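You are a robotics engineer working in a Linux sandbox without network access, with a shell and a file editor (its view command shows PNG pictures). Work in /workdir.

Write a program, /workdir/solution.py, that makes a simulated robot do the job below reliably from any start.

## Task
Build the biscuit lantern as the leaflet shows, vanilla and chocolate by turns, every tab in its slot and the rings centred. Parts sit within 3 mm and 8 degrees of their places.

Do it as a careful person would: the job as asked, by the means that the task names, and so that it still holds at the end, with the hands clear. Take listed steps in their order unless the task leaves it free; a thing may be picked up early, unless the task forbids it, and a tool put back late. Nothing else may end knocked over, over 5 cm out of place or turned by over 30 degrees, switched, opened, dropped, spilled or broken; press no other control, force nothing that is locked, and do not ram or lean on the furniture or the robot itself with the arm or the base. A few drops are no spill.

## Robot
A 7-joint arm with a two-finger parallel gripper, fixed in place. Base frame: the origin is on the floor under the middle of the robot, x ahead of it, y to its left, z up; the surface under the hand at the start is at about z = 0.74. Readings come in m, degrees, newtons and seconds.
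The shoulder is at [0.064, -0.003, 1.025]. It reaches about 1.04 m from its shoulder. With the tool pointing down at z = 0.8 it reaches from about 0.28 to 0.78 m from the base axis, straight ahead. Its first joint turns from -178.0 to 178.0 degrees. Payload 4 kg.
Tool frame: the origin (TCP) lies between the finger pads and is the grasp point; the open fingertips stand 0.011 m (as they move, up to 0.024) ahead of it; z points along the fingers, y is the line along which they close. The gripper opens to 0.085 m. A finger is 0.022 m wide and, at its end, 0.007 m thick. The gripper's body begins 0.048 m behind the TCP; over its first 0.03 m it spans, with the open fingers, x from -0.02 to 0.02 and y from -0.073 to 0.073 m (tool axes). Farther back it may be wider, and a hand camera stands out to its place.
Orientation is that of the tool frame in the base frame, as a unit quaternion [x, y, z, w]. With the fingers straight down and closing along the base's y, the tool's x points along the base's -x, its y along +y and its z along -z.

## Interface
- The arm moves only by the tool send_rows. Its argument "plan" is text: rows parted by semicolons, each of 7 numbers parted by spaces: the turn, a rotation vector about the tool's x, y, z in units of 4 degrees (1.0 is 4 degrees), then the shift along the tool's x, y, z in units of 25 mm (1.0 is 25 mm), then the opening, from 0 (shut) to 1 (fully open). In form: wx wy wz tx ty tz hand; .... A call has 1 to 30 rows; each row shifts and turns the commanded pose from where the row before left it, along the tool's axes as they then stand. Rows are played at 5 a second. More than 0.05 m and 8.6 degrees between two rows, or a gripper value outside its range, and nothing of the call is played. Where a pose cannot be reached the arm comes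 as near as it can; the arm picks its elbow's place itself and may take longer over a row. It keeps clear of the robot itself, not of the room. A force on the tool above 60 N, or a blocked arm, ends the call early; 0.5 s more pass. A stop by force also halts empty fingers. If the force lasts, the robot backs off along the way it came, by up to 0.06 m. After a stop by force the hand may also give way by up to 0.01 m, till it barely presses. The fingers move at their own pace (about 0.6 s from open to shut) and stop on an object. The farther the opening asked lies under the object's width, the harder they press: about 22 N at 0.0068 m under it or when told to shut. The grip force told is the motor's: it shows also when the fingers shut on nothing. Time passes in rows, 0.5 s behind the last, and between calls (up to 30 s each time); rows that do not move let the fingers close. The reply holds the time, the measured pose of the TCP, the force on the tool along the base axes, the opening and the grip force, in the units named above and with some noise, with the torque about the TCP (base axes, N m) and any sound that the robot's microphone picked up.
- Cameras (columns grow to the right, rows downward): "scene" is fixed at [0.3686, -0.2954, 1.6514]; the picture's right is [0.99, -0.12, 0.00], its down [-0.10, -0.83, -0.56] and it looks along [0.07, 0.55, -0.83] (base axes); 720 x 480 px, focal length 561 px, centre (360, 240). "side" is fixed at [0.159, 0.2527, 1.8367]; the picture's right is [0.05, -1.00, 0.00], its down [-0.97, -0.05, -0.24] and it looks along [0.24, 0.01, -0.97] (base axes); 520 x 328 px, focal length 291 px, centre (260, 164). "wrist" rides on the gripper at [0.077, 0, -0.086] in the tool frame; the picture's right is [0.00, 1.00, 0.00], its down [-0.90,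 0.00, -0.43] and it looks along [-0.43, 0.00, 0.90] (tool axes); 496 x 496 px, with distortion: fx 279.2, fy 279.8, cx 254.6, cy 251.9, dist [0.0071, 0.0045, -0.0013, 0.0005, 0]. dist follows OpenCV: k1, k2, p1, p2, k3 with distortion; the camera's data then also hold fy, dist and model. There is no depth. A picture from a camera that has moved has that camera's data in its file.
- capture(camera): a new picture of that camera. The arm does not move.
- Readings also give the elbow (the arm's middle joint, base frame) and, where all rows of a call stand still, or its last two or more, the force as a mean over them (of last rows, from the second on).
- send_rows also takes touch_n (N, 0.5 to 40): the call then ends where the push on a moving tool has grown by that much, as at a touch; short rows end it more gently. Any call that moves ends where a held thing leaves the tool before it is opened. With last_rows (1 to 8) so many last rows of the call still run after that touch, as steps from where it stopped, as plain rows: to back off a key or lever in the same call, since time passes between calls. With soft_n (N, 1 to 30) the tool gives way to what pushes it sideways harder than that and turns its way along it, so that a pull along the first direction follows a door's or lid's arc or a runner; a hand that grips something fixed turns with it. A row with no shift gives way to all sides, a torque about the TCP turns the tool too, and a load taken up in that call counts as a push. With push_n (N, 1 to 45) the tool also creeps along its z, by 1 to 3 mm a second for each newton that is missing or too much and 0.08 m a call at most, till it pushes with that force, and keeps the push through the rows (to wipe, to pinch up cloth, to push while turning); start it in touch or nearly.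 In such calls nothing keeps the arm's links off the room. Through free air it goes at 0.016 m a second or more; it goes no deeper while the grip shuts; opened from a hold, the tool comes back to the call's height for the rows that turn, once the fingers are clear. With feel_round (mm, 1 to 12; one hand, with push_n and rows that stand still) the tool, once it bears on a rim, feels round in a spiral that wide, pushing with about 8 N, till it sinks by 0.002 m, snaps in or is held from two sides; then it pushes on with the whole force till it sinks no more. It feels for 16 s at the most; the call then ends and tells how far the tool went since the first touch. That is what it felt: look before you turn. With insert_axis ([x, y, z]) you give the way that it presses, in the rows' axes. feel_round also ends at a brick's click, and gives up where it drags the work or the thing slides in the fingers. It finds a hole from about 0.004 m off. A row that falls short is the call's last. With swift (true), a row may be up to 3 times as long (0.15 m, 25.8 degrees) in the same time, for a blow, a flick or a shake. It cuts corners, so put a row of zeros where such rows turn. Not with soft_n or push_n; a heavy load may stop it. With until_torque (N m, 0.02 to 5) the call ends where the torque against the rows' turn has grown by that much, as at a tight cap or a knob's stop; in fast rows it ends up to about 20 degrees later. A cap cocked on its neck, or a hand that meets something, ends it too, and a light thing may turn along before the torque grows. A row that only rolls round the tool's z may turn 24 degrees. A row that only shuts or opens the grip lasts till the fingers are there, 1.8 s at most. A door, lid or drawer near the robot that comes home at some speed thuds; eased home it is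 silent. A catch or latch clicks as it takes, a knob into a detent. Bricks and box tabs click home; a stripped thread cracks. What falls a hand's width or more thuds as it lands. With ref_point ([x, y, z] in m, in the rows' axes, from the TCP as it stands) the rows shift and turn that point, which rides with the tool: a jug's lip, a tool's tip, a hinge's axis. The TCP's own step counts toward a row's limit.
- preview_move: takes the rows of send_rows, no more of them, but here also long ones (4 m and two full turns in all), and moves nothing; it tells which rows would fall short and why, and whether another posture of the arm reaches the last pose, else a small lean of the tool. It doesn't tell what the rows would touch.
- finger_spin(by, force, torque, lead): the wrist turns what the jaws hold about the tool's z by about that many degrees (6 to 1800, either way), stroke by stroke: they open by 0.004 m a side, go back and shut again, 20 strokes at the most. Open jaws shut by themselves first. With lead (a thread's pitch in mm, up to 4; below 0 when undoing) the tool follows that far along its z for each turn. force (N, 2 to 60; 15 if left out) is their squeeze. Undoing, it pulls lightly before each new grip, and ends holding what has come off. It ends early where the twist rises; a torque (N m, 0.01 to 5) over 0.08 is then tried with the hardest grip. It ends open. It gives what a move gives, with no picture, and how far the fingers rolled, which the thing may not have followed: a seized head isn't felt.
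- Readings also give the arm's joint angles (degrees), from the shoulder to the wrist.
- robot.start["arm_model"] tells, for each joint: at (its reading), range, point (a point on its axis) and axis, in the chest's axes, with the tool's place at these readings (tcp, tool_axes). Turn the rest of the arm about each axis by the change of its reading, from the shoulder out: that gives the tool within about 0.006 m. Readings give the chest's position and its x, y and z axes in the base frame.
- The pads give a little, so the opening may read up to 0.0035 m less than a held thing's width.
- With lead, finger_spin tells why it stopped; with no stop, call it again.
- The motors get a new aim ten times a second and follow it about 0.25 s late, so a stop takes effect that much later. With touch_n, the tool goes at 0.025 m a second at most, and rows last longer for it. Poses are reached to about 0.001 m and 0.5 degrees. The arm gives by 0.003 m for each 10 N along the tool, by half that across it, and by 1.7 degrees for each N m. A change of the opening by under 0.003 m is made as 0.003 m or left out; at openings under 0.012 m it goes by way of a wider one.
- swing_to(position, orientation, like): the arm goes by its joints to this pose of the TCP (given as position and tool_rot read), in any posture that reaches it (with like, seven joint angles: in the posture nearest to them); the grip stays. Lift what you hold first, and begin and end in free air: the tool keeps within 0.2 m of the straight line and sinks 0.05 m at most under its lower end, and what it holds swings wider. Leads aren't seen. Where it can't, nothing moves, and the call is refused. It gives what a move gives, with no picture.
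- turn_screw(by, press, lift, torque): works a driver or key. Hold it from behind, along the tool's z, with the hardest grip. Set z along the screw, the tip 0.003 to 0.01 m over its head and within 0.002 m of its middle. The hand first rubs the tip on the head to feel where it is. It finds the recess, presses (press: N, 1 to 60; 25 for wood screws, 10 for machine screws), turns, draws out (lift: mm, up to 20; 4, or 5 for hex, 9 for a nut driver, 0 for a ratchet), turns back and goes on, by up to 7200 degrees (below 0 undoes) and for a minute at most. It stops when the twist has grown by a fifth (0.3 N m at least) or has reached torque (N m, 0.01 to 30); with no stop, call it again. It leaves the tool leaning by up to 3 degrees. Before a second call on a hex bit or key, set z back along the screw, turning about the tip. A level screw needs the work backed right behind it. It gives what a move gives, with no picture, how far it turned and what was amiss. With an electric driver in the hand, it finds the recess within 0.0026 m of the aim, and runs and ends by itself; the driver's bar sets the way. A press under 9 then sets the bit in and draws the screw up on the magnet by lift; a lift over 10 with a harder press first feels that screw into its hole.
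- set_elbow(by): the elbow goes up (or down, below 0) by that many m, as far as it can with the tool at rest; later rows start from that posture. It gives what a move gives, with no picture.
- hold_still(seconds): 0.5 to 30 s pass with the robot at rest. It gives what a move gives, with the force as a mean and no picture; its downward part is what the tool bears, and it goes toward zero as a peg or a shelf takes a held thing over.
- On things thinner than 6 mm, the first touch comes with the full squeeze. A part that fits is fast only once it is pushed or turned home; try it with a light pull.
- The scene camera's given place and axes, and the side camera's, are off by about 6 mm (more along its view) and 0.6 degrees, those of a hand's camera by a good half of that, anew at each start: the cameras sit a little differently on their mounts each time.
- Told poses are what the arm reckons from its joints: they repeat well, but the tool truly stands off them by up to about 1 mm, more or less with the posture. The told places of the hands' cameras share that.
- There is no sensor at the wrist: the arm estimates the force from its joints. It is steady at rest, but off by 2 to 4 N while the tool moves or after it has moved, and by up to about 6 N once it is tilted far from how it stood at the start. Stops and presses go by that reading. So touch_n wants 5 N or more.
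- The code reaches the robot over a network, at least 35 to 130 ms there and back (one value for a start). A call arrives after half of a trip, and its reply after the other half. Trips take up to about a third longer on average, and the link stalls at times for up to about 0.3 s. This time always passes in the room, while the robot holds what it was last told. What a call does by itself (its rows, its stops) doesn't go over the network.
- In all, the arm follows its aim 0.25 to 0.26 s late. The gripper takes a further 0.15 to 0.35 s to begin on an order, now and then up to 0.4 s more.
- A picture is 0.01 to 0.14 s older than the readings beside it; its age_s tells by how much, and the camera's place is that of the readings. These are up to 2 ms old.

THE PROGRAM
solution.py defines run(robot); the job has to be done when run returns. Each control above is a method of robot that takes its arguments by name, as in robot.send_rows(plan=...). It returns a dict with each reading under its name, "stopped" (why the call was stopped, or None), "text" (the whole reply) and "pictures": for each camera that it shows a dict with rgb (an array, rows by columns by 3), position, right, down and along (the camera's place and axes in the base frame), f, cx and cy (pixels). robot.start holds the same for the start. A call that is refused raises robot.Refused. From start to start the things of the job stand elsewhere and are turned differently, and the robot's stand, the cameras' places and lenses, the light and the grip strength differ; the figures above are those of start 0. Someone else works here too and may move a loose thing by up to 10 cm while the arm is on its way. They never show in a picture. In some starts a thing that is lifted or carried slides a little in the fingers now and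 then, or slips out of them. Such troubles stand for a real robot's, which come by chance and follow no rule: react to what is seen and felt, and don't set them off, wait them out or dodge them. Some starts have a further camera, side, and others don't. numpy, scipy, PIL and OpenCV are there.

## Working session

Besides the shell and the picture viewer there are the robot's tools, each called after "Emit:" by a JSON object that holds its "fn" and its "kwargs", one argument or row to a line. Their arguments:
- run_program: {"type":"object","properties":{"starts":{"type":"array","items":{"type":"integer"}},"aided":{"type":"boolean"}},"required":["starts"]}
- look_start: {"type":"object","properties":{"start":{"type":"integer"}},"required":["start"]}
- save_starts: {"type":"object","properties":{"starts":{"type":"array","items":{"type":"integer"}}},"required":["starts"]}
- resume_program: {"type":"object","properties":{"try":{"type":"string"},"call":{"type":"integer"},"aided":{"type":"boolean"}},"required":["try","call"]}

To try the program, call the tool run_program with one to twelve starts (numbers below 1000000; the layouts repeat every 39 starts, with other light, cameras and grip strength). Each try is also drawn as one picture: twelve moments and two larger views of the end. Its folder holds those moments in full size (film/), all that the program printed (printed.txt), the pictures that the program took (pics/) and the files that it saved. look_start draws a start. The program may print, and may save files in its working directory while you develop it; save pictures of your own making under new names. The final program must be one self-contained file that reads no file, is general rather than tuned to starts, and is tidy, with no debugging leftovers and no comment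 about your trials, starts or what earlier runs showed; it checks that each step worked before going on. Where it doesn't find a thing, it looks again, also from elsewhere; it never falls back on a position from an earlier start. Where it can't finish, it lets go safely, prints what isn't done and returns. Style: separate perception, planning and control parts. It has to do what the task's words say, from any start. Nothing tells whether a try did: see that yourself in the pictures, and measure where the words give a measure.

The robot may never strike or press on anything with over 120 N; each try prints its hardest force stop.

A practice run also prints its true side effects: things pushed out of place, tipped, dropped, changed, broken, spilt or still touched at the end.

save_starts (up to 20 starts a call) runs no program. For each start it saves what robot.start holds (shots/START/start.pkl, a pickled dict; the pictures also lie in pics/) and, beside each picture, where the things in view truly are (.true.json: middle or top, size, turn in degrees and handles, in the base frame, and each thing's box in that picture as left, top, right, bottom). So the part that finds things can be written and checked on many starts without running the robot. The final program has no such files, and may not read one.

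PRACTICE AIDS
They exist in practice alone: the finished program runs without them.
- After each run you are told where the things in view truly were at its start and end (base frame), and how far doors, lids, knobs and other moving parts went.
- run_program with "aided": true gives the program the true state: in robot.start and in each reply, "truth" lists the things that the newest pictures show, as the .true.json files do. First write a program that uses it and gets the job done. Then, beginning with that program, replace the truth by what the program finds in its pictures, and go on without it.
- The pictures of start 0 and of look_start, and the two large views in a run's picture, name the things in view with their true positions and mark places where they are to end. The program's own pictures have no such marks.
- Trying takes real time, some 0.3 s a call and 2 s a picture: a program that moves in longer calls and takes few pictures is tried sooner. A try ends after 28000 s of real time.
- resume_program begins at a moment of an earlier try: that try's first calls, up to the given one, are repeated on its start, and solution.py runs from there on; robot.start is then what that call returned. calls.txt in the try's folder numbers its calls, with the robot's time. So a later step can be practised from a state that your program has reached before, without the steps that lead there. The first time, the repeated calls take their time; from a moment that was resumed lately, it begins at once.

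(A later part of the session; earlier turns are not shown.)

```bash
cd /workdir && cat src/h_job.py
```

```text
# ======================================================================================================================
# The job
# ======================================================================================================================

ATTEMPTS = 9
PECKS = [(0, 0), (0, 1), (0, -1), (0, 0), (0.87, 0.5), (-0.87, -0.5), (0, 0), (-0.87, 0.5), (0.87, -0.5), (0, 2), (0, -2)]


class Failure(Exception):
    """The job cannot be finished."""


def leaflet_steps(scene):
    """The seats of the lantern, in the leaflet's order. The base's x axis points to the front."""
    base, (roof,) = scene.base, scene.loose(ROOF)
    slots = [turn(z=60 * k) @ shift(SLOT_RADIUS * MM) @ turn(z=90) for k in range(6)]
    seats = [Seat(CANDLE, base, shift(z=-BASE_THICKNESS * MM))]
    seats += [Seat(WINDOWS[FLAVOURS[k % 2]], base, slots[k]) for k in (0, 2, 4, 1, 3, 5)]
    seats += [Seat(ROOF, base, shift(z=(WINDOW_HEIGHT + ROOF_THICKNESS) * MM))]
    seats += [Seat(kind, roof, shift(z=(k + 1) * RING_THICKNESS * MM)) for k, kind in enumerate(RINGS)]
    seats += [Seat(LEAVES[FLAVOURS[1 - k % 2]], roof, slots[k]) for k in range(6)]
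    return seats + [Seat(FINIAL, scene.loose(RINGS[-1])[0], turn(z=90), [roof])]


class Builder:
    """Does the job step by step, and checks each step by sight and touch."""

    def __init__(self, robot):
        self.arm = Arm(robot)
        self.scene = Scene()
        self.kinematics = Kinematics(robot.start)
        eye = carry(inverse(self.arm.pose), robot.start["pictures"]["wrist"]["position"])
        self.planner = Planner(self.scene, self.kinematics, eye)
        self.seats = []
        self.move = None
        self.in_hand = None
        self.slid = False
        self.origin = None

    # Getting about

    def travel(self, goal):
        stops = self.planner.route(self.arm.angles, goal, self.arm.opening, self.move and self.move.part, self.in_hand)
        if stops is None:
            raise Mishap("there is no clear way for the hand")
        for stop in stops:
            self.swing(stop)

    def swing(self, goal, splits=2):
        """Swings to the goal, in stages where the robot finds no way at one go."""
        posture = self.kinematics.posture(goal)
        arrived = self.arm.swing(goal, posture)
        self.check_load()
        if not arrived and not splits:
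            raise Mishap("the arm was stopped on its way")
        if not arrived:
            self.swing(self.kinematics.tool((self.arm.angles + posture) / 2 * (1, 1, 0, 1, 1, 1, 1)), splits - 1)
            self.swing(goal, splits - 1)

    def look_from(self, poses):
        views = []
        for pose in poses:
            self.travel(pose)
            views.append(self.arm.look())
        return views

    def look_at(self, target, depth, tilts, *but):
        return self.look_from(self.planner.viewpoints(target, depth, tilts, self.arm.angles, self.arm.opening, *but))

    # Finding things

    def sweep(self, azimuth, spread_):
        fan = self.planner.fan(azimuth, spread_)
        self.travel(fan[0])
        views = []
        for pose in fan:
            self.swing(pose)
            views.append(self.arm.look())
        return views

    def survey(self):
        """Finds the base, the rack, the leaflet and the loose parts, and calibrates the hand's camera on the base."""
        scene, arm, centre = self.scene, self.arm, self.kinematics.shoulder
        rough = Scene()
        seen = any(rough.find_base([view], centre, 0.8) for view in arm.overviews())
        azimuth = self.kinematics.azimuth((rough.base.pose if seen else arm.pose)[:3, 3])
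        arm.line(raised(arm.aim, max(0.0, scene.table + 0.35 - arm.aim[2, 3])))
        arm.grip(FULL_OPENING)
        for width in (54, 108) if seen else (108,):
            views = self.sweep(azimuth, width)
            if scene.find_base(views, centre, 0.8) and scene.calibrate(arm.camera, views, False) and scene.find_rack(views):
                break
        else:
            raise Failure("the base and the rack were not found")
        scene.find_leaflet(views)
        close = self.look_at(scene.base.pose[:3, 3], 0.11, (25, -25, 25, -25, 0), *scene.lantern)
        if not scene.calibrate(arm.camera, views + close, True):
            scene.find_base(close, scene.base.middle, 0.15)
            if not scene.calibrate(arm.camera, close, True):
                raise Failure("the base could not be measured")
        scene.find_rack(views)
        scene.base.pose = scene.plate.pose = nearest_alike(BASE, scene.base.pose, scene.rack.pose @ turn(z=-90))
        for part in scene.loose():
            if part not in scene.racked:
                scene.find(part, views, scene.base.middle, 0.52)

    def hunt(self, part):
        """Looks for a lost part near its leads, then all over the table."""
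        scene = self.scene
        self.arm.grip(FULL_OPENING)
        for spot in part.leads[:3]:
            views = self.look_at(np.r_[spot[:2], scene.table + 0.02], 0.17, (0, 0, 15))
            if views and scene.find(part, views, spot, 0.2, True, SURE - 0.1):
                return
        part.leads = []
        views = self.sweep(self.kinematics.azimuth(scene.base.middle), 81)
        if not scene.find(part, views, scene.base.middle, 0.65, True):
            raise Mishap(f"the {part.kind.name} was not found")

    def find_lantern(self):
        """Looks for the lantern when it is not where it was."""
        around = self.scene.base.pose[:3, 3]
        views = self.look_at(around, 0.24, (0, 15), *self.scene.lantern)
        if not self.scene.find_base(views, around, 0.2):
            raise Mishap("the base is out of sight")

    # Taking

    def choose(self, seat, failed):
        """The best move of any fitting part towards the seat: straight there, or to a socket to change the grip."""
        parts = self.scene.loose(seat.kind)
        for part in parts:
            if part.pose is None:
                self.hunt(part)
        moves = [move for part in parts if (move := self.planner.move(part, seat, failed))]
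        if not moves:
            moves = [move for part in parts if (move := self.planner.detour(part, seat, failed))]
        if not moves:
            for part in parts:
                part.lose(part.middle)
            raise Mishap(f"there is no way to take the {seat.kind.name}")
        return min(moves, key=lambda move: move.cost)

    def confirm(self, part, views):
        """Adds a picture to the views and measures the part in them; gives up this attempt if it is not where it was."""
        before = part.pose
        views.append(self.arm.look())
        if not self.scene.track(part, views):
            part.lose(part.middle)
            raise Mishap(f"the {part.kind.name} was not where it was seen")
        change = difference(part.pose @ shift(*part.shape.middle), before @ shift(*part.shape.middle))
        if np.linalg.norm(change[:3]) > 6 * MM or np.linalg.norm(change[3:]) > 14:
            raise Mishap(f"the {part.kind.name} has moved")

    def take(self, move, failed):
        arm, part, views = self.arm, move.part, []
        arm.grip(move.grip.approach_opening)
        self.travel(self.planner.lookout(move.pick, arm.opening))
        self.confirm(part, views)
        self.travel(backed(move.pick, HOVER))
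        self.confirm(part, views)
        hover = backed(move.pick, HOVER)
        arm.settle(hover, hover, (1.5 * MM, 0.6 * MM), 4 * MM * hover[:3, 1])
        arm.feel(move.pick, 6 * MM)
        short = (move.pick[:3, 3] - arm.pose[:3, 3]) @ move.pick[:3, 2]
        if short < 3 * MM:
            if arm.stopped:
                arm.line(backed(arm.aim, 1.5 * MM))
            arm.grip(0.0)
        if short >= 3 * MM or not -4.5 * MM < arm.opening - move.grip.width < 2.5 * MM:
            failed.append(move.pick)
            arm.grip(move.grip.approach_opening)
            arm.line(hover)
            raise Mishap(f"the fingers did not get hold of the {part.kind.name}")
        self.move, self.in_hand, self.slid = move, inverse(move.grip.tool), False
        self.origin = Seat(part.kind, Thing(part.kind, part.pose @ move.taken), np.eye(4))
        part.pose = None
        arm.line(raised(arm.aim, HOVER), 7 * MM)
        self.check_load()

    def check_load(self):
        """Makes sure that a held part is still in the fingers, and looks for it if not."""
        if self.move is None:
            return
        if self.arm.stopped:
            self.arm.grip(0.0)
        if self.arm.opening < self.move.grip.width * 0.8 - 2.5 * MM:
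            part, last = self.move.part, carry(self.arm.pose @ self.in_hand, self.move.part.shape.middle)
            self.move = self.in_hand = None
            self.arm.line(raised(self.arm.aim, 30 * MM))
            part.lose(last)
            raise Mishap(f"the {part.kind.name} slipped out of the fingers")

    # Setting down

    def tool_for(self, rise, offset=(0, 0)):
        return raised(self.move.goal @ shift(*offset), rise) @ inverse(self.in_hand)

    def sight(self):
        """Measures the held part and its seat in one picture, so that the camera's errors cancel."""
        move, view = self.move, self.arm.look()
        in_hand, fit = self.scene.fit_held(move.part, self.in_hand, move.grip.width, view)
        if fit.support > 0.4:
            self.slid |= distance(in_hand, self.in_hand) > 3 * MM
            self.in_hand = in_hand
        if not self.scene.follow(move.seat, [view], [(move.part.shape, self.in_hand)]) and move.seat.host in self.scene.lantern:
            self.find_lantern()
            return False
        return True

    def approach(self):
        """Carries the part to just above its seat."""
        move = self.move
        for _ in range(3):
            rise = self.planner.entry(move.part, move.seat.pose)
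            self.travel(self.tool_for(rise))
            before = self.tool_for(0)
            seen = self.sight()
            change = difference(self.tool_for(0), before)
            if seen and np.linalg.norm(change[:3]) < 5 * MM and np.linalg.norm(change[3:]) < 5:
                self.arm.line(self.tool_for(rise))
                self.arm.feel(self.tool_for(move.part.kind.depth + 3 * MM), 0.0)
                self.check_load()
                return
            move.set_down, cost = self.planner.set_down(move.part, move.seat, inverse(self.in_hand), move.grip.release_opening, -MM)
            if cost == NEVER:
                break
        raise Mishap(f"the {move.part.kind.name} cannot be seated as it is held")

    def lower(self, limit, touch=Arm.TOUCH):
        """Lowers the part till it touches, to `limit` above its seat at the lowest. Gives the height at which it ends."""
        def height():
            return (self.arm.pose @ self.in_hand)[2, 3] - self.move.goal[2, 3]

        self.arm.feel(raised(self.arm.aim, limit - height()), 0.04, touch)
        self.check_load()
        return height()

    def sound(self, outward):
        """Finds by touch how low a part hangs that is seen edge on, by setting its foot on the rim of its seat."""
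        arm, depth = self.arm, self.move.part.kind.depth
        arm.line(shift(*(9 * MM * outward)) @ self.tool_for(depth + 14 * MM))
        error = self.lower(depth - 14 * MM) - depth
        sight = unit(carry(self.in_hand, -depth * UP) - self.planner.eye)
        if abs(error) > 1.5 * MM:
            self.in_hand = shift(*(-sight * error / (arm.pose[2, :3] @ sight))) @ self.in_hand
        arm.line(raised(arm.aim, 4 * MM), 5 * MM)
        self.slid = False

    def insert(self):
        """Lowers the part gently into its seat; where it lands on a rim, lifts it and tries a little to one side."""
        arm, kind, goal = self.arm, self.move.part.kind, self.move.goal
        outward = goal[:3, 1] * np.sign(goal[:3, 1] @ (goal[:3, 3] - self.scene.base.middle) + MM)
        aside = 4 * MM * (outward if len(kind.alike) == 2 else np.array([1.0, 1.0, 0.0]))
        for count, peck in enumerate(PECKS):
            if peck == (0, 0) and not self.sight():
                return False
            if self.slid and self.move.grip.width < 10 * MM:
                self.sound(outward)
            above = self.tool_for(kind.depth + 3 * MM, kind.play * peck)
            arm.settle(above, above @ self.in_hand, kind.play * 0.4, aside)
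            self.check_load()
            left = self.lower(-9 * MM, Arm.TOUCH + count // 3)
            if -4.5 * MM < left < (min(3.5 * MM, kind.depth * 0.45) if kind.depth else 4 * MM):
                return True
            self.slid |= left < 0
            arm.line(raised(arm.aim, max(kind.depth - left, 0) + 3 * MM), 5 * MM)
            self.check_load()
        return False

    def let_go(self):
        move, arm = self.move, self.arm
        move.part.pose = arm.pose @ self.in_hand
        self.move = self.in_hand = None
        arm.grip(move.grip.release_opening)
        arm.line(backed(arm.aim, HOVER), 8 * MM)

    def put_back(self):
        """Returns a held part to where it was taken from, or else sets it down as low as it goes."""
        move = self.move
        move.seat, move.set_down = self.origin, np.eye(4)
        try:
            self.travel(self.tool_for(HOVER))
        except Mishap:
            if self.move is None:
                return
        self.arm.feel(raised(self.arm.aim, self.origin.pose[2, 3] - MM - (self.arm.pose @ self.in_hand)[2, 3]), 20 * MM)
        self.let_go()

    def inspect(self, part, seat):
        """Whether the part sits in its seat, by a picture from where the hand is or else by two more."""
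        views = [self.arm.look()]
        self.scene.follow(seat, views)
        if self.scene.seated(part, seat, views):
            return True
        part.pose = seat.pose if part.pose is None else part.pose
        self.arm.grip(FULL_OPENING)
        views = self.look_at(carry(seat.pose, part.shape.middle), 0.1, (0, 20), part)
        self.scene.follow(seat, views)
        return self.scene.seated(part, seat, views)

    # The steps

    def fill(self, seat):
        failed = []
        for _ in range(ATTEMPTS):
            try:
                move = self.choose(seat, failed)
                self.take(move, failed)
                self.approach()
                if not self.insert():
                    raise Mishap(f"the {seat.kind.name} does not go into its seat")
                self.let_go()
                if move.seat is seat and self.inspect(move.part, seat):
                    seat.part = move.part
                    self.scene.lantern.append(move.part)
                    return
            except Mishap as mishap:
                print(f"Trying again: {mishap}.")
                if self.move:
                    self.put_back()
        raise Failure(f"the {seat.kind.name} could not be put in its place")

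    def review(self, seats, depth):
        """Looks at filled seats from two sides, and frees those whose part is not in place."""
        self.arm.grip(FULL_OPENING)
        middle = np.mean([carry(seat.pose, seat.kind.shape.middle) for seat in seats], 0)
        views = self.look_at(middle, depth, (0, 0), *self.scene.lantern)
        if not self.scene.follow(seats[0], views):
            self.find_lantern()
        for seat in seats:
            if not self.scene.seated(seat.part, seat, views) and not self.inspect(seat.part, seat):
                self.scene.lantern.remove(seat.part)
                seat.part = None
        return all(seat.part for seat in seats)

    def centre_roof(self, roof, windows):
        """Sets the roof's seat where its slots best meet the windows' upper tabs as they truly stand."""
        top, back = (0, 0, WINDOW_HEIGHT * MM), inverse(self.scene.base.pose)
        errors = [seat.local[:3, 1] * (seat.local[:3, 1] @ (carry(back @ seat.part.pose, top) - carry(seat.local, top)))
                  for seat in windows]
        roof.local = shift(*(2 * np.mean(errors, 0)[:2]), roof.local[2, 3])

    def complete(self, seats, depth):
        for _ in range(3):
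            for seat in seats:
                if seat.part is None:
                    self.fill(seat)
            if self.review(seats, depth):
                return
        raise Failure("parts do not stay in their places")

    def build(self):
        self.survey()
        self.seats = leaflet_steps(self.scene)
        self.complete(self.seats[:7], 0.11)
        self.centre_roof(self.seats[7], self.seats[1:7])
        self.fill(self.seats[7])
        self.complete(self.seats[8:], 0.11)

    def withdraw(self):
        """Lets go of anything held and takes the hand clear of the work."""
        if self.move:
            self.put_back()
        self.arm.line(raised(self.arm.aim, 20 * MM))


def run(robot):
    builder = Builder(robot)
    try:
        builder.build()
    except (Failure, Mishap, robot.Refused) as trouble:
        missing = [seat.kind.name for seat in builder.seats if seat.part is None]
        print(f"Not done: {trouble}. Not in place: {', '.join(missing) or 'all parts'}.")
    builder.withdraw()
```

```bash
cd /workdir && cat src/a_geometry.py src/c_parts.py
```

```text
"""Builds the biscuit lantern: candle, windows, roof, rings, leaves and finial, in the leaflet's order.

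Parts of this file: geometry, shapes, perception, planning, control, and the job itself.
Lengths are in metres and angles in degrees unless said otherwise; poses are 4 x 4 matrices.
"""
import functools
import itertools

import cv2
import numpy as np
from scipy.spatial import ConvexHull
from scipy.spatial.transform import Rotation

# ======================================================================================================================
# Geometry
# ======================================================================================================================

MM = 0.001
UP = np.array([0.0, 0.0, 1.0])


def unit(v):
    v = np.asarray(v, float)
    return v / np.maximum(np.linalg.norm(v, axis=-1, keepdims=True), 1e-12)


def wrap(angle, period=360.0):
    return (angle + period / 2) % period - period / 2


def heading(angle):
    return np.array([np.cos(np.radians(angle)), np.sin(np.radians(angle)), 0.0])


def bearing(v):
    return float(np.degrees(np.arctan2(v[1], v[0])))


def angle_between(a, b):
    return float(np.degrees(np.arccos(np.clip(unit(a) @ unit(b), -1, 1))))


def frame(position=(0, 0, 0), axes=None):
    pose = np.eye(4)
    pose[:3, 3] = position
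    if axes is not None:
        pose[:3, :3] = axes
    return pose


def shift(x=0.0, y=0.0, z=0.0):
    return frame((x, y, z))


def turn(x=0.0, y=0.0, z=0.0):
    """The pose that turns by the rotation vector (x, y, z)."""
    return frame(axes=cv2.Rodrigues(np.radians([float(x), float(y), float(z)]))[0])


def turn_of(pose):
    return Rotation.from_matrix(pose[:3, :3]).as_rotvec(degrees=True)


def inverse(pose):
    return frame(-pose[:3, :3].T @ pose[:3, 3], pose[:3, :3].T)


def carry(pose, points):
    return np.asarray(points, float) @ pose[:3, :3].T + pose[:3, 3]


def raised(pose, height):
    return shift(z=height) @ pose


def nudged(pose, change):
    """The pose shifted by change[:3] and turned about its own origin by change[3:], both in the outer axes."""
    return frame(pose[:3, 3] + change[:3], turn(*change[3:6])[:3, :3] @ pose[:3, :3])


def difference(pose, other):
    """The change that nudges `other` into `pose`."""
    return np.r_[pose[:3, 3] - other[:3, 3], turn_of(frame(axes=pose[:3, :3] @ other[:3, :3].T))]


def distance(pose, other):
    return float(np.linalg.norm(pose[:3, 3] - other[:3, 3]))


def tilt_of(pose):
    return angle_between(pose[:3, 2], UP)


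def turn_onto(a, b):
    """The shortest turn that takes direction a to direction b."""
    axis = np.cross(a, b)
    if np.linalg.norm(axis) < 1e-9:
        axis = np.cross(a, [0.6, 0.8, 0.0] if abs(a[2]) > 0.5 else UP)
    return turn(*(unit(axis) * angle_between(a, b)))


def levelled(pose):
    """The same pose with its z axis set upright."""
    return frame(pose[:3, 3], turn_onto(pose[:3, 2], UP)[:3, :3] @ pose[:3, :3])


# The hand, in the tool's axes.

FULL_OPENING = 85 * MM
HALF_PAD = 11 * MM


def tip_ahead(opening):
    """How far the fingertips stand ahead of the TCP: they swing forward as they shut."""
    return 11 * MM + np.sqrt((57.5 * MM) ** 2 - (opening / 2 - 5.6 * MM) ** 2) - 44 * MM


@functools.cache
def fingers_at(half_millimetres):
    y, tip = half_millimetres / 4, tip_ahead(half_millimetres / 2 * MM) / MM
    finger = [box(-11, 11, y, y + 7.5, tip - 38, tip),
              loft([(rectangle(-11, 11, y + 1, y + 21), tip - 42), (rectangle(-7.5, 7.5, y + 3, y + 13.5), tip - 6.5)]),
              loft([(rectangle(-20, 20, 7, 62 + y / 3.5), -72), (rectangle(-17, 17, y + 2, y + 30), tip - 40)])]
    return Shape(finger + [solid.moved(turn(z=180)) for solid in finger] + [box(-22, 22, -68, 68, -90, -64)])


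def fingers_shape(opening):
    return fingers_at(round(min(opening, FULL_OPENING) / MM * 2))


@functools.cache
def hand_points(opening):
    return np.vstack([fingers_shape(opening).skin, WRIST.skin])


WRIST = Shape([lathe([(46, -300), (46, -95), (38, -78)], 12), box(-58, 0, -30, 30, -130, -84),
               box(30, 97, -26, 26, -126, -78), lathe([(78, -230), (78, -160)], 12)], spacing=3 * MM)


class Grip:
    """A way to hold a part: the tool's pose in the part's axes, the width held, and how much it is disliked."""

    def __init__(self, tool, width, slack, cost):
        self.tool = tool
        self.width = width
        self.approach_opening = min(width + 2 * slack, FULL_OPENING)
        self.release_opening = min(width + 9 * MM, FULL_OPENING)
        self.cost = cost


def grips(closing, down, deepest, width, tilts, cost=0.0, slack=8.0):
    """Grips that close along `closing` and reach along `down` to the point `deepest` (mm), tilted by each of `tilts`."""
    closing, down = unit(closing), unit(down)
    side = np.cross(closing, down)
    found = []
    for tilt in tilts:
        cos, sin = np.cos(np.radians(tilt)), np.sin(np.radians(tilt))
        along = down * cos + side * sin
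        tips = np.array(deepest) * MM + HALF_PAD * (side * cos * np.clip(tilt / 30, -1, 1) - down * abs(sin))
        tool = frame(tips - along * tip_ahead(width * MM), np.c_[np.cross(closing, along), closing, along])
        found += [Grip(tool @ turn(z=flip), width * MM, slack * MM, cost) for flip in (0, 180)]
    return found


# The parts. Each has z up as it stands in the lantern.

class Kind:
    """A kind of thing: its shape, the turns that leave it alike, the ways it can rest flat or lean, and the ways to hold it.

    It sinks into its seat by `depth`, with `play` along its x and y; the hand keeps `berth` more away from it (all mm).
    """

    def __init__(self, name, shape, turns=1, rests=(), leans=(), holds=(), patches=(), depth=0, play=(1.2, 1.2), berth=0):
        self.name = name
        self.shape = shape
        self.depth = depth * MM
        self.play = np.array(play) * MM
        self.berth = berth * MM
        self.alike = [turn(z=360 * k / turns) for k in range(turns)]
        self.rests = [np.eye(4), *rests]
        self.leans = list(leans)
        self.grips = list(holds)
        self.patches = list(patches)
        self.colours = {shape.colour, *(colour for colour, _ in patches)} - {None}

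    def probes(self):
        """A few points on the thing, by colour; a patch is a solid within which it has another colour."""
        coloured = [(self.shape.colour, solid) for solid in self.shape.solids if self.shape.colour] + self.patches
        points = {colour: [] for colour in self.colours}
        for k, (colour, solid) in enumerate(coloured):
            skin = solid.skin(self.shape.radius / 12)[len(solid.corners):]
            for other, patch in coloured[k + 1:]:
                skin = skin[(other == colour) | (patch.gap(skin) > 0.5 * MM)]
            points[colour] += list(skin)
        total = sum(map(len, points.values()))
        return [(colour, np.random.default_rng(0).permutation(found)[:12 + 70 * len(found) // total])
                for colour, found in sorted(points.items())]


X, Y, Z = np.eye(3)
SMALL_TILTS = (0, -8, 8, -16, 16, -24, 24, -32, 32)
LARGE_TILTS = (-40, 40, -50, 50, -60, 60, -70, 70)
FLAT = [turn(x=90), turn(x=-90)]
ON_EDGE = [turn(y=90), turn(y=-90)]

THIN = 6.5
SLOT_RADIUS = 48.25
WINDOW_HEIGHT = 80
BASE_THICKNESS = 12
ROOF_THICKNESS = 14
RING_THICKNESS = 11
BASE_ABOVE_TABLE = 24 * MM
TRAY_HEIGHT = 10 * MM
TAB_PLAY = (2.0, 1.0)


def hexagon(thickness, colour):
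    slot = rectangle(SLOT_RADIUS - 4.15, SLOT_RADIUS + 4.15, -13.6, 13.6)
    slots = [carry(turn(z=60 * k), at_height(slot, 0))[:, :2] for k in range(6)]
    return Shape([prism(circle(71.6, 6, 30), -thickness, 0, slots + [circle(19.55)])], colour)


def tab(length):
    root = rectangle(-12.5, 12.5, -THIN / 2, THIN / 2)
    return loft([(rectangle(-10.5, 10.5, -1.3, 1.3), -length), (root, 2.7 - length), (root, 0)])


def window(colour, pane):
    arch = mirrored([(12.9, 15.8), (12.9, 48.6), (9.6, 55.8), (0, 68.5)])
    body = slab(rectangle(-24, 24, 0, WINDOW_HEIGHT), THIN, [arch])
    shape = Shape([body, tab(11), tab(6).moved(shift(z=WINDOW_HEIGHT * MM) @ turn(y=180))], colour)
    holds = grips(Y, -Z, (0, 0, 58), THIN, SMALL_TILTS) + grips(X, -Z, (0, 0, 55), 48, SMALL_TILTS + LARGE_TILTS[:2], 2.5)
    for side in (1, -1):
        holds += grips(Y, -Z, (12 * side, 0, 56), THIN, (40 * side, 50 * side), 3)
        holds += grips(X, side * Y, (0, 2.3 * side, 58), 48, [-side * tilt for tilt in (30, 40, 50, 60)], 3)
    glass = slab(arch, THIN + 0.2)
    return Kind(colour + " window", shape, 2, FLAT + ON_EDGE, [turn(y=180)], holds, [(pane, glass)], 11, TAB_PLAY)


def leaf(colour):
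    shape = Shape([slab(mirrored([(16.8, 0), (16.8, 14.6), (15.9, 19), (7.9, 26.8), (0, 33.7)]), THIN), tab(7)], colour, MM)
    holds = grips(X, -Z, (0, 0, 3.5), 34, SMALL_TILTS) + grips(Y, -Z, (0, 0, 12), THIN, SMALL_TILTS + LARGE_TILTS[:4], 2)
    for side in (1, -1):
        holds += grips(X, -Z, (0, 5 * side, 3.5), 34, (0, -8 * side, -16 * side), 0.2)
        holds += grips(X, side * Y, (0, 2.3 * side, 8), 34, [-side * tilt for tilt in (30, 40, 50, 60)], 3)
    return Kind(colour + " leaf", shape, 2, FLAT + ON_EDGE, [turn(y=133), turn(y=-133)], holds, (), 7, TAB_PLAY)


def ring(name, colour, radius, hole):
    outline = circle(radius * np.where(np.arange(32) % 2, 1, 0.967))
    shape = Shape([prism(outline, -RING_THICKNESS, 0, [circle(hole)])], colour, crisp=False)
    return Kind(name + " ring", shape, 16, (), [turn(x=20), turn(x=90)], grips(Y, -Z, (0, 0, -9), radius * 1.962, SMALL_TILTS))


def candle():
    flame = lathe([(2.2, 31.5), (4.1, 37.5), (1.3, 47)], 12)
    shape = Shape([lathe([(17, 0), (18.2, 1.5), (18.2, 31.5)], 32), flame], "white")
    holds = grips(Y, -Z, (0, 0, 15), 36.5, SMALL_TILTS + LARGE_TILTS)
    return Kind("candle", shape, 24, FLAT[:1], [turn(x=24)], holds, [("gold", flame)], 12)


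def finial():
    outer, inner = np.radians(np.linspace(-90, 59, 14)), np.radians(np.linspace(45, -90, 12)[1:])
    half = np.vstack([np.c_[16 * np.cos(outer), 29.5 + 16 * np.sin(outer)],
                      np.c_[11.7 * np.cos(inner), 34.9 + 11.7 * np.sin(inner)]])
    shape = Shape([lathe([(3, -16), (4.1, -14.5), (4.1, 0)], 12), lathe([(8.5, 0), (9, 1), (9, 13.5), (8, 15)]),
                   slab(mirrored(half.round(3)), 6.5)], "gold", MM)
    holds = grips(Y, -Z, (0, 0, 17), 6.5, SMALL_TILTS + LARGE_TILTS[:4], slack=10)
    for side, roll in itertools.product((1, -1), (0, -20, 20)):
        holds += grips(heading(roll), side * heading(roll + 90), (0, 3.5 * side, 29.5), 32,
                       [-side * tilt for tilt in (30, 40, 50, 60)], 3 + abs(roll) / 20)
    return Kind("finial", shape, 2, (), [turn(x=90) @ turn(z=roll) for roll in (0, -20, 20, 90)], holds, (), 16)


FLAVOURS = ("vanilla", "chocolate")
PLATE_RIM = [box(66, 74, -14, 14, -9, -8).moved(turn(z=60 * k)) for k in range(6)]
BASE = Kind("base", hexagon(BASE_THICKNESS - 1, "chocolate"), 6, patches=[("blue", solid) for solid in PLATE_RIM])
PLATE = Kind("plate", Shape([prism(circle(80, 16), -24, -11)], spacing=4 * MM))
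ROOF = Kind("roof", hexagon(ROOF_THICKNESS, "vanilla"), 6, holds=grips(X, -Z, (39.1, 0, -12), 45.8, SMALL_TILTS[:5]),
            depth=6, play=(0.6, 0.6))
WINDOWS = {"vanilla": window("vanilla", "red"), "chocolate": window("chocolate", "gold")}
LEAVES = {flavour: leaf(flavour) for flavour in FLAVOURS}
RINGS = [ring("largest", "chocolate", 41, 17), ring("large", "vanilla", 35.5, 14.5),
         ring("middle", "chocolate", 28.8, 12), ring("small", "vanilla", 22, 8.8), ring("smallest", "chocolate", 14.8, 5.5)]
CANDLE = candle()
FINIAL = finial()


# The rack holds windows and leaves upright in sockets. Its y points to the back of the table, its z = 0 on the table.

RACK_ROWS = [(WINDOWS["vanilla"], 98.7), (WINDOWS["chocolate"], 33.7), (LEAVES["chocolate"], -36.3), (LEAVES["vanilla"], -96.3)]
RACK_PLACES = [(kind, shift(x * MM, y * MM, 22 * MM)) for kind, y in RACK_ROWS for x in (-85, 0, 85)]
RACK = Kind("rack", Shape([box(-139, 139, -185, 133, 0, 10)], spacing=4 * MM),
            patches=[(colour, solid.moved(place)) for kind, place in RACK_PLACES
                     for colour, solid in [(kind.shape.colour, kind.shape.solids[0])] + kind.patches])
SOCKET = Kind("socket", Shape([prism(rectangle(-18.5, 18.5, -9, 9), -12, 0, [rectangle(-13.6, 13.6, -4.2, 4.2)])]), 2)
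HOLDER = Kind("holder", Shape([prism(circle(11, 16), -22, 0, [circle(4.8, 16)])]))
HOLDER_PLACE = shift(45 * MM, -156.4 * MM, 32 * MM)
LEAFLET = Kind("leaflet", Shape([box(-201, 201, 0, 1, 0, 293).moved(turn(x=-25))], "white", 5 * MM), berth=20)
```

```bash
cd /workdir && cat src/f_planning.py hook.py
```

```text
# ======================================================================================================================
# Planning
# ======================================================================================================================

NEVER = float("inf")
HOVER = 42 * MM


def backed(tool, length):
    return tool @ shift(z=-length)


def pointing_down(position, yaw, tilt=0.0):
    """The tool at this position with its fingers down and its camera looking towards `yaw`."""
    return frame(position) @ turn(z=yaw) @ turn(y=180 - tilt)


def cheapest(options, bound, rest):
    """The option with the least bound + rest, and that sum. The rest, which is never negative, is slow to reckon."""
    best, least = None, NEVER
    for cost, option in sorted(((bound(option), option) for option in options), key=lambda pair: pair[0]):
        if cost >= least:
            break
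        cost += rest(option)
        if cost < least:
            best, least = option, cost
    return best, least


class Kinematics:
    """The arm's postures, with the elbow straight above the line from shoulder to wrist."""

    EASY = np.array([[-150, 150], [-90, 90], [-1, 1], [36, 128], [-70, 70], [28, 100], [-125, 125]])
    LIMIT = np.array([[-172, 172], [-115, 115], [-2, 2], [14, 142], [-125, 125], [10, 113], [-163, 163]])

    def __init__(self, start):
        model = start["arm_model"]
        points = np.array(model["point"])
        shoulder = np.r_[points[0, :2], points[1, 2]]
        self.upper, self.fore, self.hand = np.linalg.norm(np.diff([shoulder, points[3], points[5], model["tcp"]], axis=0), axis=1)
        self.shoulder = shoulder + start["chest position"]

    def posture(self, tool):
        reach = tool[:3, 3] - self.hand * tool[:3, 2] - self.shoulder
        elbow = np.arccos(np.clip((reach @ reach - self.upper ** 2 - self.fore ** 2) / (2 * self.upper * self.fore), -1, 1))
        pan = np.arctan2(reach[1], reach[0])
        lift = np.arctan2(np.hypot(*reach[:2]), reach[2])
        lift -= np.arctan2(self.fore * np.sin(elbow), self.upper + self.fore * np.cos(elbow))
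        wrist = (turn(z=np.degrees(pan)) @ turn(y=np.degrees(lift + elbow)))[:3, :3].T @ tool[:3, :3]
        return np.degrees([pan, lift, 0, elbow, -np.arctan2(wrist[1, 2], wrist[0, 2]), np.arccos(np.clip(wrist[2, 2], -1, 1)),
                           np.arctan2(wrist[2, 1], wrist[2, 0])])

    def tool(self, angles):
        upper = frame(self.shoulder) @ turn(z=angles[0]) @ turn(y=angles[1]) @ shift(z=self.upper) @ turn(z=-angles[2])
        fore = upper @ turn(y=angles[3]) @ shift(z=self.fore) @ turn(z=-angles[4])
        return fore @ turn(y=angles[5]) @ shift(z=self.hand) @ turn(z=180 - angles[6])

    def strain(self, *tools):
        """How near the worst of these poses takes the joints to their limits: 0 when all are at ease."""
        angles = np.array([self.posture(tool) for tool in tools])
        excess = ((angles[..., None] - self.EASY) / (self.LIMIT - self.EASY)).max(-1).clip(0).max(0)
        return NEVER if excess.max() > 1 else 3 * float(excess @ excess)

    def around(self, azimuth, radius, height):
        return np.r_[(self.shoulder + radius * heading(azimuth))[:2], height]

    def azimuth(self, point):
        return bearing(point - self.shoulder)


class Seat:
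    """Where a part is to go: a pose on a host, and the things by which the camera finds that pose."""

    def __init__(self, kind, host, local, landmarks=()):
        self.kind = kind
        self.host = host
        self.local = local
        self.landmarks = [host, *landmarks]
        self.part = None

    @property
    def pose(self):
        return self.host.pose @ self.local


class Move:
    """A way to take a part to a seat: the grip, and which of the part's like turns it is taken and set down in."""

    def __init__(self, part, seat, grip, taken, set_down, cost):
        self.part = part
        self.seat = seat
        self.grip = grip
        self.taken = taken
        self.set_down = set_down
        self.cost = cost

    @property
    def pick(self):
        return self.part.pose @ self.taken @ self.grip.tool

    @property
    def goal(self):
        return self.seat.pose @ self.set_down


class Planner:
    """Chooses grips, routes and viewpoints that the arm can reach and that keep the hand clear of the known things."""

    def __init__(self, scene, kinematics, eye):
        self.scene = scene
        self.kinematics = kinematics
        self.eye = eye

    def room(self, points, floor, *but):
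        return min(self.scene.gaps(points, *but).min(), points[:, 2].min() - floor)

    def crowding(self, tool, opening, floor, part, least=0.8 * MM):
        """The cost of the hand's nearness to other things, at this pose and on the straight way there."""
        points = hand_points(opening)
        room = self.room(carry(tool, points), floor, part)
        if room > least:
            above = [self.room(carry(backed(tool, length), points[::3]), floor, part) for length in (HOVER / 2, HOVER)]
            room = min(room, *above)
        return NEVER if room < least else 4 * max(0.0, 1 - room / (6 * MM)) ** 2 + max(0.0, 1 - room / (15 * MM))

    def hidden(self, tool, points, *but):
        """The share of the points that the known things hide from the hand's camera."""
        eye, hidden = carry(tool, self.eye), np.zeros(len(points), bool)
        for thing in self.scene.known(*but):
            if np.linalg.norm(thing.middle - points[0]) < thing.shape.radius + 0.1:
                back = inverse(thing.pose)
                hidden |= thing.shape.hides(carry(back, eye), carry(back, points))
        return hidden.mean()

    # Grips

    def take(self, part, grip, failed):
        """The best like turn in which to take the part with this grip, and its cost."""
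        floor = np.clip(part.foot - 0.5 * MM, self.scene.table, self.scene.table + TRAY_HEIGHT)

        def tool(alike):
            return part.pose @ alike @ grip.tool

        def bound(alike):
            pose = tool(alike)
            lean = 180 - tilt_of(pose)
            again = sum(4 * abs(pose[:3, 1] @ other[:3, 1]) ** 8 * (pose[:3, 2] @ other[:3, 2]) ** 8 for other in failed)
            return NEVER if lean > 62 else lean / 50 + again + self.kinematics.strain(pose, backed(pose, HOVER), raised(pose, HOVER))

        return cheapest(part.kind.alike, bound, lambda alike: self.crowding(tool(alike), grip.approach_opening, floor, part))

    def set_down(self, part, seat, held, opening, least=0.8 * MM):
        """The best like turn in which to seat the part, with the tool at `held` in the part's axes, and its cost."""
        rise = self.entry(part, seat.pose)

        def bound(alike):
            pose = seat.pose @ alike @ held
            return (180 - tilt_of(pose)) / 25 + self.kinematics.strain(pose, backed(pose, HOVER), raised(pose, rise))

        def rest(alike):
            pose = seat.pose @ alike @ held
            cost = self.crowding(pose, opening, self.scene.table, part, least)
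            lift = part.kind.depth + 3 * MM
            points = carry(raised(seat.pose, lift), part.shape.corners)
            return cost if cost == NEVER else cost + 3 * self.hidden(raised(pose, lift), points, part)

        return cheapest(part.kind.alike, bound, rest)

    def move(self, part, seat, failed=()):
        """The best way to take the part straight to the seat, or None. `failed` lists tool poses that did not work."""
        best = None
        for grip in sorted(part.kind.grips, key=lambda grip: grip.cost + (180 - tilt_of(grip.tool)) / 25):
            limit = NEVER if best is None else best.cost
            if grip.cost + (180 - tilt_of(grip.tool)) / 25 >= limit:
                break
            taken, cost = self.take(part, grip, failed)
            if grip.cost + cost < limit:
                set_down, more = self.set_down(part, seat, grip.tool, grip.release_opening)
                if grip.cost + cost + more < limit:
                    best = Move(part, seat, grip, taken, set_down, grip.cost + cost + more)
        return best

    def detour(self, part, seat, failed):
        """The best move of the part to an empty socket from which another grip takes it to the seat, or None."""
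        scene, lying, moves = self.scene, part.pose, []
        stands = [scene.holder] if part.kind is FINIAL else scene.sockets if part in scene.racked else []
        for stand in stands:
            if all(other.pose is None or distance(other.pose, stand.pose) > 20 * MM for other in scene.parts):
                for yaw in (0, 45, 90, 135) if part.kind is FINIAL else (0,):
                    first = self.move(part, Seat(part.kind, stand, turn(z=yaw)), failed)
                    if first:
                        part.pose = first.goal
                        second = self.move(part, seat)
                        part.pose = lying
                        moves += [(first.cost + second.cost, first)] if second else []
        return min(moves, key=lambda pair: pair[0], default=(0, None))[1]

    def entry(self, part, goal):
        """How far above its goal a part is clear of everything, so that it can come straight down from there."""
        points = carry(goal, part.shape.skin[::3])
        rises = np.arange(part.kind.depth + 25 * MM, 0.14, 5 * MM)
        return next((rise for rise in rises if self.scene.gaps(points + rise * UP, part).min() > 14 * MM), rises[-1])

    # Routes

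    def perch(self, tool, height):
        """A pose that far above the given one, drawn in and leaning where the arm would not reach otherwise."""
        outward = heading(self.kinematics.azimuth(tool[:3, 3]))
        poses = [nudged(tool, np.r_[height * UP - pull * outward, lean * np.cross(outward, UP)])
                 for pull, lean in ((0, 0), (0.01, 6), (0.02, 12), (0.04, 18), (0.08, 24))]
        return next((pose for pose in poses if self.kinematics.strain(pose) < 5), None)

    def free(self, start, end, points, but):
        """Whether a swing between two postures keeps the points (tool axes) clear, and high over what is not known."""
        ends = [self.kinematics.tool(angles) for angles in (start, end)]
        count = int(max(distance(*ends) / (12 * MM), np.abs(end - start).max() / 4)) + 2
        rooms = [self.scene.gaps(carry(tool, points), *but).min() for tool in ends]
        lows = [carry(tool, points)[:, 2].min() for tool in ends]
        for share in np.linspace(0, 1, count)[1:-1]:
            tool = self.kinematics.tool(start + share * (end - start))
            moved = carry(tool, points)
            gone = np.array([distance(tool, other) for other in ends])
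            if moved[:, 2].min() < min(self.scene.table + 0.09, *(lows + 0.3 * gone - 3 * MM)):
                return False
            if self.scene.gaps(moved, *but).min() < min(16 * MM, *(np.minimum(rooms, 0.7 * np.array(rooms)) + 0.08 * gone - MM)):
                return False
        return True

    def route(self, angles, goal, opening, load=None, in_hand=None):
        """The poses through which to swing to the goal, as low as is clear; None if there is no way."""
        points = hand_points(round(opening, 3))[::5]
        if load:
            points = np.vstack([points, carry(in_hand, load.shape.skin[::4])])
        heights = (0, 0.03, 0.06, 0.09, 0.13, 0.18, 0.24)
        ups = [(h, self.perch(self.kinematics.tool(angles), h)) for h in heights[1:]]
        downs = [(h, self.perch(goal, h)) for h in heights[1:]]
        ups = [(0, None, angles)] + [(h + 0.05, pose, self.kinematics.posture(pose)) for h, pose in ups if pose is not None]
        end = self.kinematics.posture(goal)
        downs = [(0, None, end)] + [(h + 0.05, pose, self.kinematics.posture(pose)) for h, pose in downs if pose is not None]
        free = functools.cache(lambda a, b: a == b or self.free(np.array(a), np.array(b), points, [load]))
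        for up, down in sorted(itertools.product(ups, downs), key=lambda pair: pair[0][0] + pair[1][0]):
            first, second, third, last = map(tuple, (angles, up[2], down[2], end))
            if free(first, second) and free(third, last) and free(second, third):
                return [pose for pose in (up[1], down[1], goal) if pose is not None]
        return None

    # Viewpoints

    def open_air(self, tool, opening):
        room = self.room(carry(tool, hand_points(round(opening, 3))[::4]), self.scene.table + 0.04)
        return NEVER if room < 15 * MM else 2 * max(0.0, 1 - room / (30 * MM))

    def fan(self, azimuth, spread_):
        """High poses from which the camera sees the table on both sides of this azimuth, going there and back."""
        azimuths = np.clip(azimuth + np.arange(-spread_, spread_ + 1, 27), -165, 165)
        stops = [(a, a + 90) for a in azimuths - 4] + [(a, a - 90) for a in azimuths[::-1] + 4]
        return [pointing_down(self.kinematics.around(a, 0.52, self.scene.table + 0.32), yaw) for a, yaw in stops]

    def viewpoints(self, target, depth, tilts, angles, opening, *but):
        """One pose for each tilt from which the camera sees the target, each from another side."""
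        chosen = []
        for tilt in tilts:
            def bound(tool):
                sight = unit(carry(tool, self.eye) - target)
                alike = sum(5 * np.exp(-(angle_between(sight, carry(other, self.eye) - target) / 22) ** 2)
                            + 2 * np.exp(-(angle_between(tool[:3, 0], other[:3, 0]) / 60) ** 2) for other in chosen)
                return self.kinematics.strain(tool) + alike + np.abs(self.kinematics.posture(tool) - angles).max() / 150

            options = [pointing_down(target, yaw, tilt) @ shift(-30 * MM, 0, -depth - more)
                       for yaw in range(0, 360, 20) for more in (0, 0.05, 0.1)]
            tool, _ = cheapest(options, lambda tool: bound(tool) + 25 * np.linalg.norm(tool[:3, 3] - target),
                               lambda tool: self.open_air(tool, opening) + 4 * self.hidden(tool, target[None], *but))
            if tool is not None:
                chosen.append(tool)
                angles = self.kinematics.posture(tool)
        return chosen

    def lookout(self, pick, opening):
        """A pose behind and beside a grip from which to look at the part before coming near."""
        options = [(pick @ shift(ahead, aside, -back), 40 * abs(back - 0.09) + 20 * abs(abs(aside) - 0.045) + 20 * abs(ahead))
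                   for back in (0.06, 0.09, 0.12) for aside in (-0.045, 0.045, -0.02, 0.02, 0) for ahead in (0, 0.03, -0.03)]
        best, _ = cheapest(options, lambda option: option[1] + self.kinematics.strain(option[0]) / 2,
                           lambda option: self.open_air(option[0], opening))
        return backed(pick, HOVER) if best is None else best[0]




# ---- development hooks (not part of the program)
import pickle as _pk, time as _tm, traceback as _tb, builtins as _bi, os as _os
np.set_printoptions(precision=2, suppress=True, linewidth=200)
_G = {'n': 0, 'clock': 0, 'log': None, 'cap': 0, 'B': None, 'rec': []}
def _log(*a):
    if _G['log'] is None: _G['log'] = open(_G.get('logname', 'log.txt'), 'w')
    _bi.print('%3d %4.0f' % (_G['n'], _G['clock']), *[str(x).replace('np.float64', '').replace('np.float32', '') for x in a], file=_G['log'], flush=True)
def print(*a):
    _log('>>', *a); _bi.print(_G['n'], *a)
def _sh(p): return None if p is None else '%s y%.1f t%.1f' % ((p[:3, 3]*1e3).round(1), bearing(p[:3, 0]), tilt_of(p))
def _d(a, b): return ' '.join('%.1f' % x for x in difference(a, b)*([1e3]*3+[1]*3)).join('[]')
def _l(a, b): return _d(inverse(b)@a, np.eye(4))
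def _tr(th, pose):
    T = _G.get('truth')
    if not T or pose is None: return ''
    T = T['things'] if isinstance(T, dict) else T
    key = th.kind.name.split()[-1].replace('finial', 'crescent|finial').replace('candle', 'candle|light'); m = carry(pose, th.shape.middle)
    import re
    c = [t for t in T if re.search(key, t['name']) and 'centre' in t]
    if not c: return 'T?'
    t = min(c, key=lambda t: np.linalg.norm(t['centre']-m)); e = (m-t['centre'])*1e3
    return 'T%s y%.0f t%s' % ((e@levelled(pose)[:3, :3] if tilt_of(pose) < 30 and len(th.kind.alike) == 2 else e).round(1), wrap(bearing(pose[:3, 0])-t.get('yaw', 0), 360/len(th.kind.alike)), t.get('tilt'))
def _f(f): return '%.2f/%.2f' % (f.support, f.key)
class _Rec:
    def __init__(s, r): s.r = r; s.start = r.start; s.Refused = r.Refused
    def __getattr__(s, name):
        def f(**kw):
            try: o = getattr(s.r, name)(**kw)
            except s.r.Refused as e:
                _log('REFUSED', name, e); raise
            _G['n'] += 1; _G['clock'] = o.get('clock', _G['clock'])
            if o.get('truth') and name == 'capture': _G['truth'] = o['truth']
            if o.get('stopped'): _log('   stop', name, o['stopped'][:45], o['contact_force'], o['grip_width'])
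            return o
        return f
def _wrap(cls, name, after):
    f = getattr(cls, name)
    def g(self, *a, **k):
        t = _tm.process_time(); pre = a[0].pose if a and isinstance(a[0], (Thing, Seat)) else None
        r = f(self, *a, **k); after(self, r, pre, _tm.process_time()-t, *a, **k); return r
    setattr(cls, name, g)
_look = Arm.look
def _look2(self):
    pic = self.robot.capture(camera='wrist')['pictures']['wrist']; B = _G['B']
    v = View(pic, self.camera, self.pose, self.opening); v.n = _G['n']
    _pk.dump(dict(pic={k: x for k, x in pic.items() if k != 'rgb'}, jpg=cv2.imencode('.png', pic['rgb'])[1] if _os.path.exists('/workdir/KEEP') else None, tool=self.pose, opening=self.opening, corr=self.camera.correction,
                  truth=_G.get('truth'), casts=self.camera.casts, things=[t.pose for t in B.scene.things], table=B.scene.table, in_hand=B.in_hand,
                  lantern=[B.scene.things.index(t) for t in B.scene.lantern], load=B.move and B.scene.things.index(B.move.part)), open('v%04d.pkl' % v.n, 'wb'))
    return v
Arm.look = _look2
_fit = Scene.fit
def _fit2(self, *a, **k):
    r = _fit(self, *a, **k); _G.setdefault('fits', []).append(r[1]); _G['fits'] = _G['fits'][-4:]; return r
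Scene.fit = _fit2
def _fs(n): return ' '.join(_f(f) for f in _G.pop('fits')[-n:])
_conf = Evidence.confidence
def _conf2(self, p, f):
    c = _conf(self, p, f); _G.setdefault('conf', []).append((round(c, 2), round(float(f.support), 2))); return c
Evidence.confidence = _conf2
def _pc():
    c = _G.pop('conf', []); return c[:1]+sorted(c[1:])[::-1][:2]
_fg = Scene.fit_group
def _fg2(self, *a, **k):
    r = _fg(self, *a, **k); _G['gfit'] = r[1]; return r
Scene.fit_group = _fg2
_wrap(Scene, 'track', lambda s, r, pre, t, th, v: _log(' track', r, _fs(4), _pc(), _l(th.pose, pre), _tr(th, th.pose)))
_wrap(Scene, 'find', lambda s, r, pre, t, th, *a: _log(' find', th.kind.name, _sh(th.pose), _pc(), '%.1fs' % t))
_wrap(Scene, 'find_base', lambda s, r, pre, t, *a: _log(' base', r, _sh(s.base.pose), _pc()))
_wrap(Scene, 'calibrate', lambda s, r, pre, t, c, *a: _log(' calib', r, _d(c.correction, np.eye(4)), _sh(s.base.pose)))
_wrap(Scene, 'find_rack', lambda s, r, pre, t, *a: _log(' rack', r, _sh(s.rack.pose)))
_wrap(Scene, 'follow', lambda s, r, pre, t, seat, *a: _log(' follow', r, _f(_G['gfit']), _l(seat.pose, pre), _tr(seat.host, seat.host.pose)))
_wrap(Scene, 'seated', lambda s, r, pre, t, p, seat, v: _log(' seated', p.kind.name, r, _fs(2), p.pose is not None and _l(p.pose, seat.pose), _tr(p, p.pose)))
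_wrap(Scene, 'fit_held', lambda s, r, pre, t, p, ih, w, v: _log(' held', _f(r[1]), _d(r[0], ih), 'dent %.1f' % ((r[1].values[6]+DENT)*1e3), '%.1fs' % t, _tr(p, v.tool@r[0])))
_wrap(Builder, 'choose', lambda s, r, pre, t, seat, f: _log('CHOOSE', seat.kind.name, _sh(r.part.pose), 'w%.0f' % (r.grip.width*1e3), 'cost %.1f' % r.cost, 'lean %.0f/%.0f' % (180-tilt_of(r.pick), 180-tilt_of(r.goal@r.grip.tool)),
      s.kinematics.posture(r.pick)[3:].astype(int), s.kinematics.posture(r.goal@r.grip.tool)[3:].astype(int), '' if r.seat is seat else 'DETOUR', '%.1fs' % t))
_wrap(Planner, 'route', lambda s, r, pre, t, *a: (r is None or len(r) > 1 or t > 1) and _log(' route', r and [round(p[2, 3], 3) for p in r], '%.1fs' % t))
_wrap(Arm, 'settle', lambda s, r, pre, t, goal, gauge, *a: _log(' settle', _l(s.pose@inverse(goal)@gauge, gauge)))
_wrap(Arm, 'feel', lambda s, r, pre, t, goal, *a: _log(' feel', r, 'left %.1f' % (1e3*((s.pose@_G['B'].in_hand)[2, 3]-_G['B'].move.goal[2, 3])) if _G['B'].move else _d(s.pose, goal)))
_wrap(Arm, 'grip', lambda s, r, pre, t, o: o == 0 and _log(' shut %.1f' % (s.opening*1e3)))
_wrap(Arm, 'swing', lambda s, r, pre, t, goal, post: (not r or np.abs(s.angles-post).max() > 4) and _log(' swing', r, s.angles, post))
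_fill = Builder.fill
def _fill2(self, seat):
    S = self.scene
    _pk.dump(dict(things=[t.pose for t in S.things], table=S.table, lantern=[S.things.index(t) for t in S.lantern], corr=self.arm.camera.correction, casts=self.arm.camera.casts, n=_G['n'],
                  seats=[(x.local, x.part and S.things.index(x.part)) for x in self.seats], angles=self.arm.angles), open('state%04d.pkl' % _G['n'], 'wb'))
    _log('==== STEP', self.seats.index(seat), seat.kind.name); _fill(self, seat)
Builder.fill = _fill2
_init = Builder.__init__
def _init2(self, robot):
    _init(self, robot); _G['B'] = self
Builder.__init__ = _init2
def _restore(B, f):
    st = _pk.load(open(f, 'rb')); S = B.scene; B.seats = leaflet_steps(S)
    for t, p in zip(S.things, st['things']): t.pose = p
    S.table = st['table']; S.lantern = [S.things[i] for i in st['lantern']]; B.arm.camera.correction = st['corr']; B.arm.camera.casts = st['casts']; _G['n'] = st['n']
    for x, (l, p) in zip(B.seats, st['seats']): x.local = l; x.part = p and S.things[p]
_run = run
def run(robot):
    t0 = _tm.time()
    if RESUME:
        n = int(RESUME.split('start')[1].split('/')[0]); st0 = _pk.load(open('/workdir/shots/%d/start.pkl' % (n % 39), 'rb'))
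        class R2: pass
        r = _Rec(robot); r.start = dict(robot.start); r.start['arm_model'] = st0['arm_model']; r.start.setdefault('chest position', st0['chest position'])
        if 'position' not in r.start: r.start.update(robot.hold_still(seconds=0.5))
        r.start['pictures'] = dict(st0['pictures'], wrist=robot.capture(camera='wrist')['pictures']['wrist'])
        global leaflet_steps
        _steps = leaflet_steps
        def sv(self):
            global leaflet_steps
            _restore(self, '/workdir/runs/'+RESUME); seats = self.seats; leaflet_steps = lambda s: seats
        Builder.survey = sv
        _f2 = Builder.fill
        Builder.fill = lambda self, seat: seat.part or _f2(self, seat)
    else: r = _Rec(robot)
    try: _run(r)
    except Exception: _log(_tb.format_exc()); raise
    _log('END real %.0f cpu %.0f' % (_tm.time()-t0, _tm.process_time()))
```

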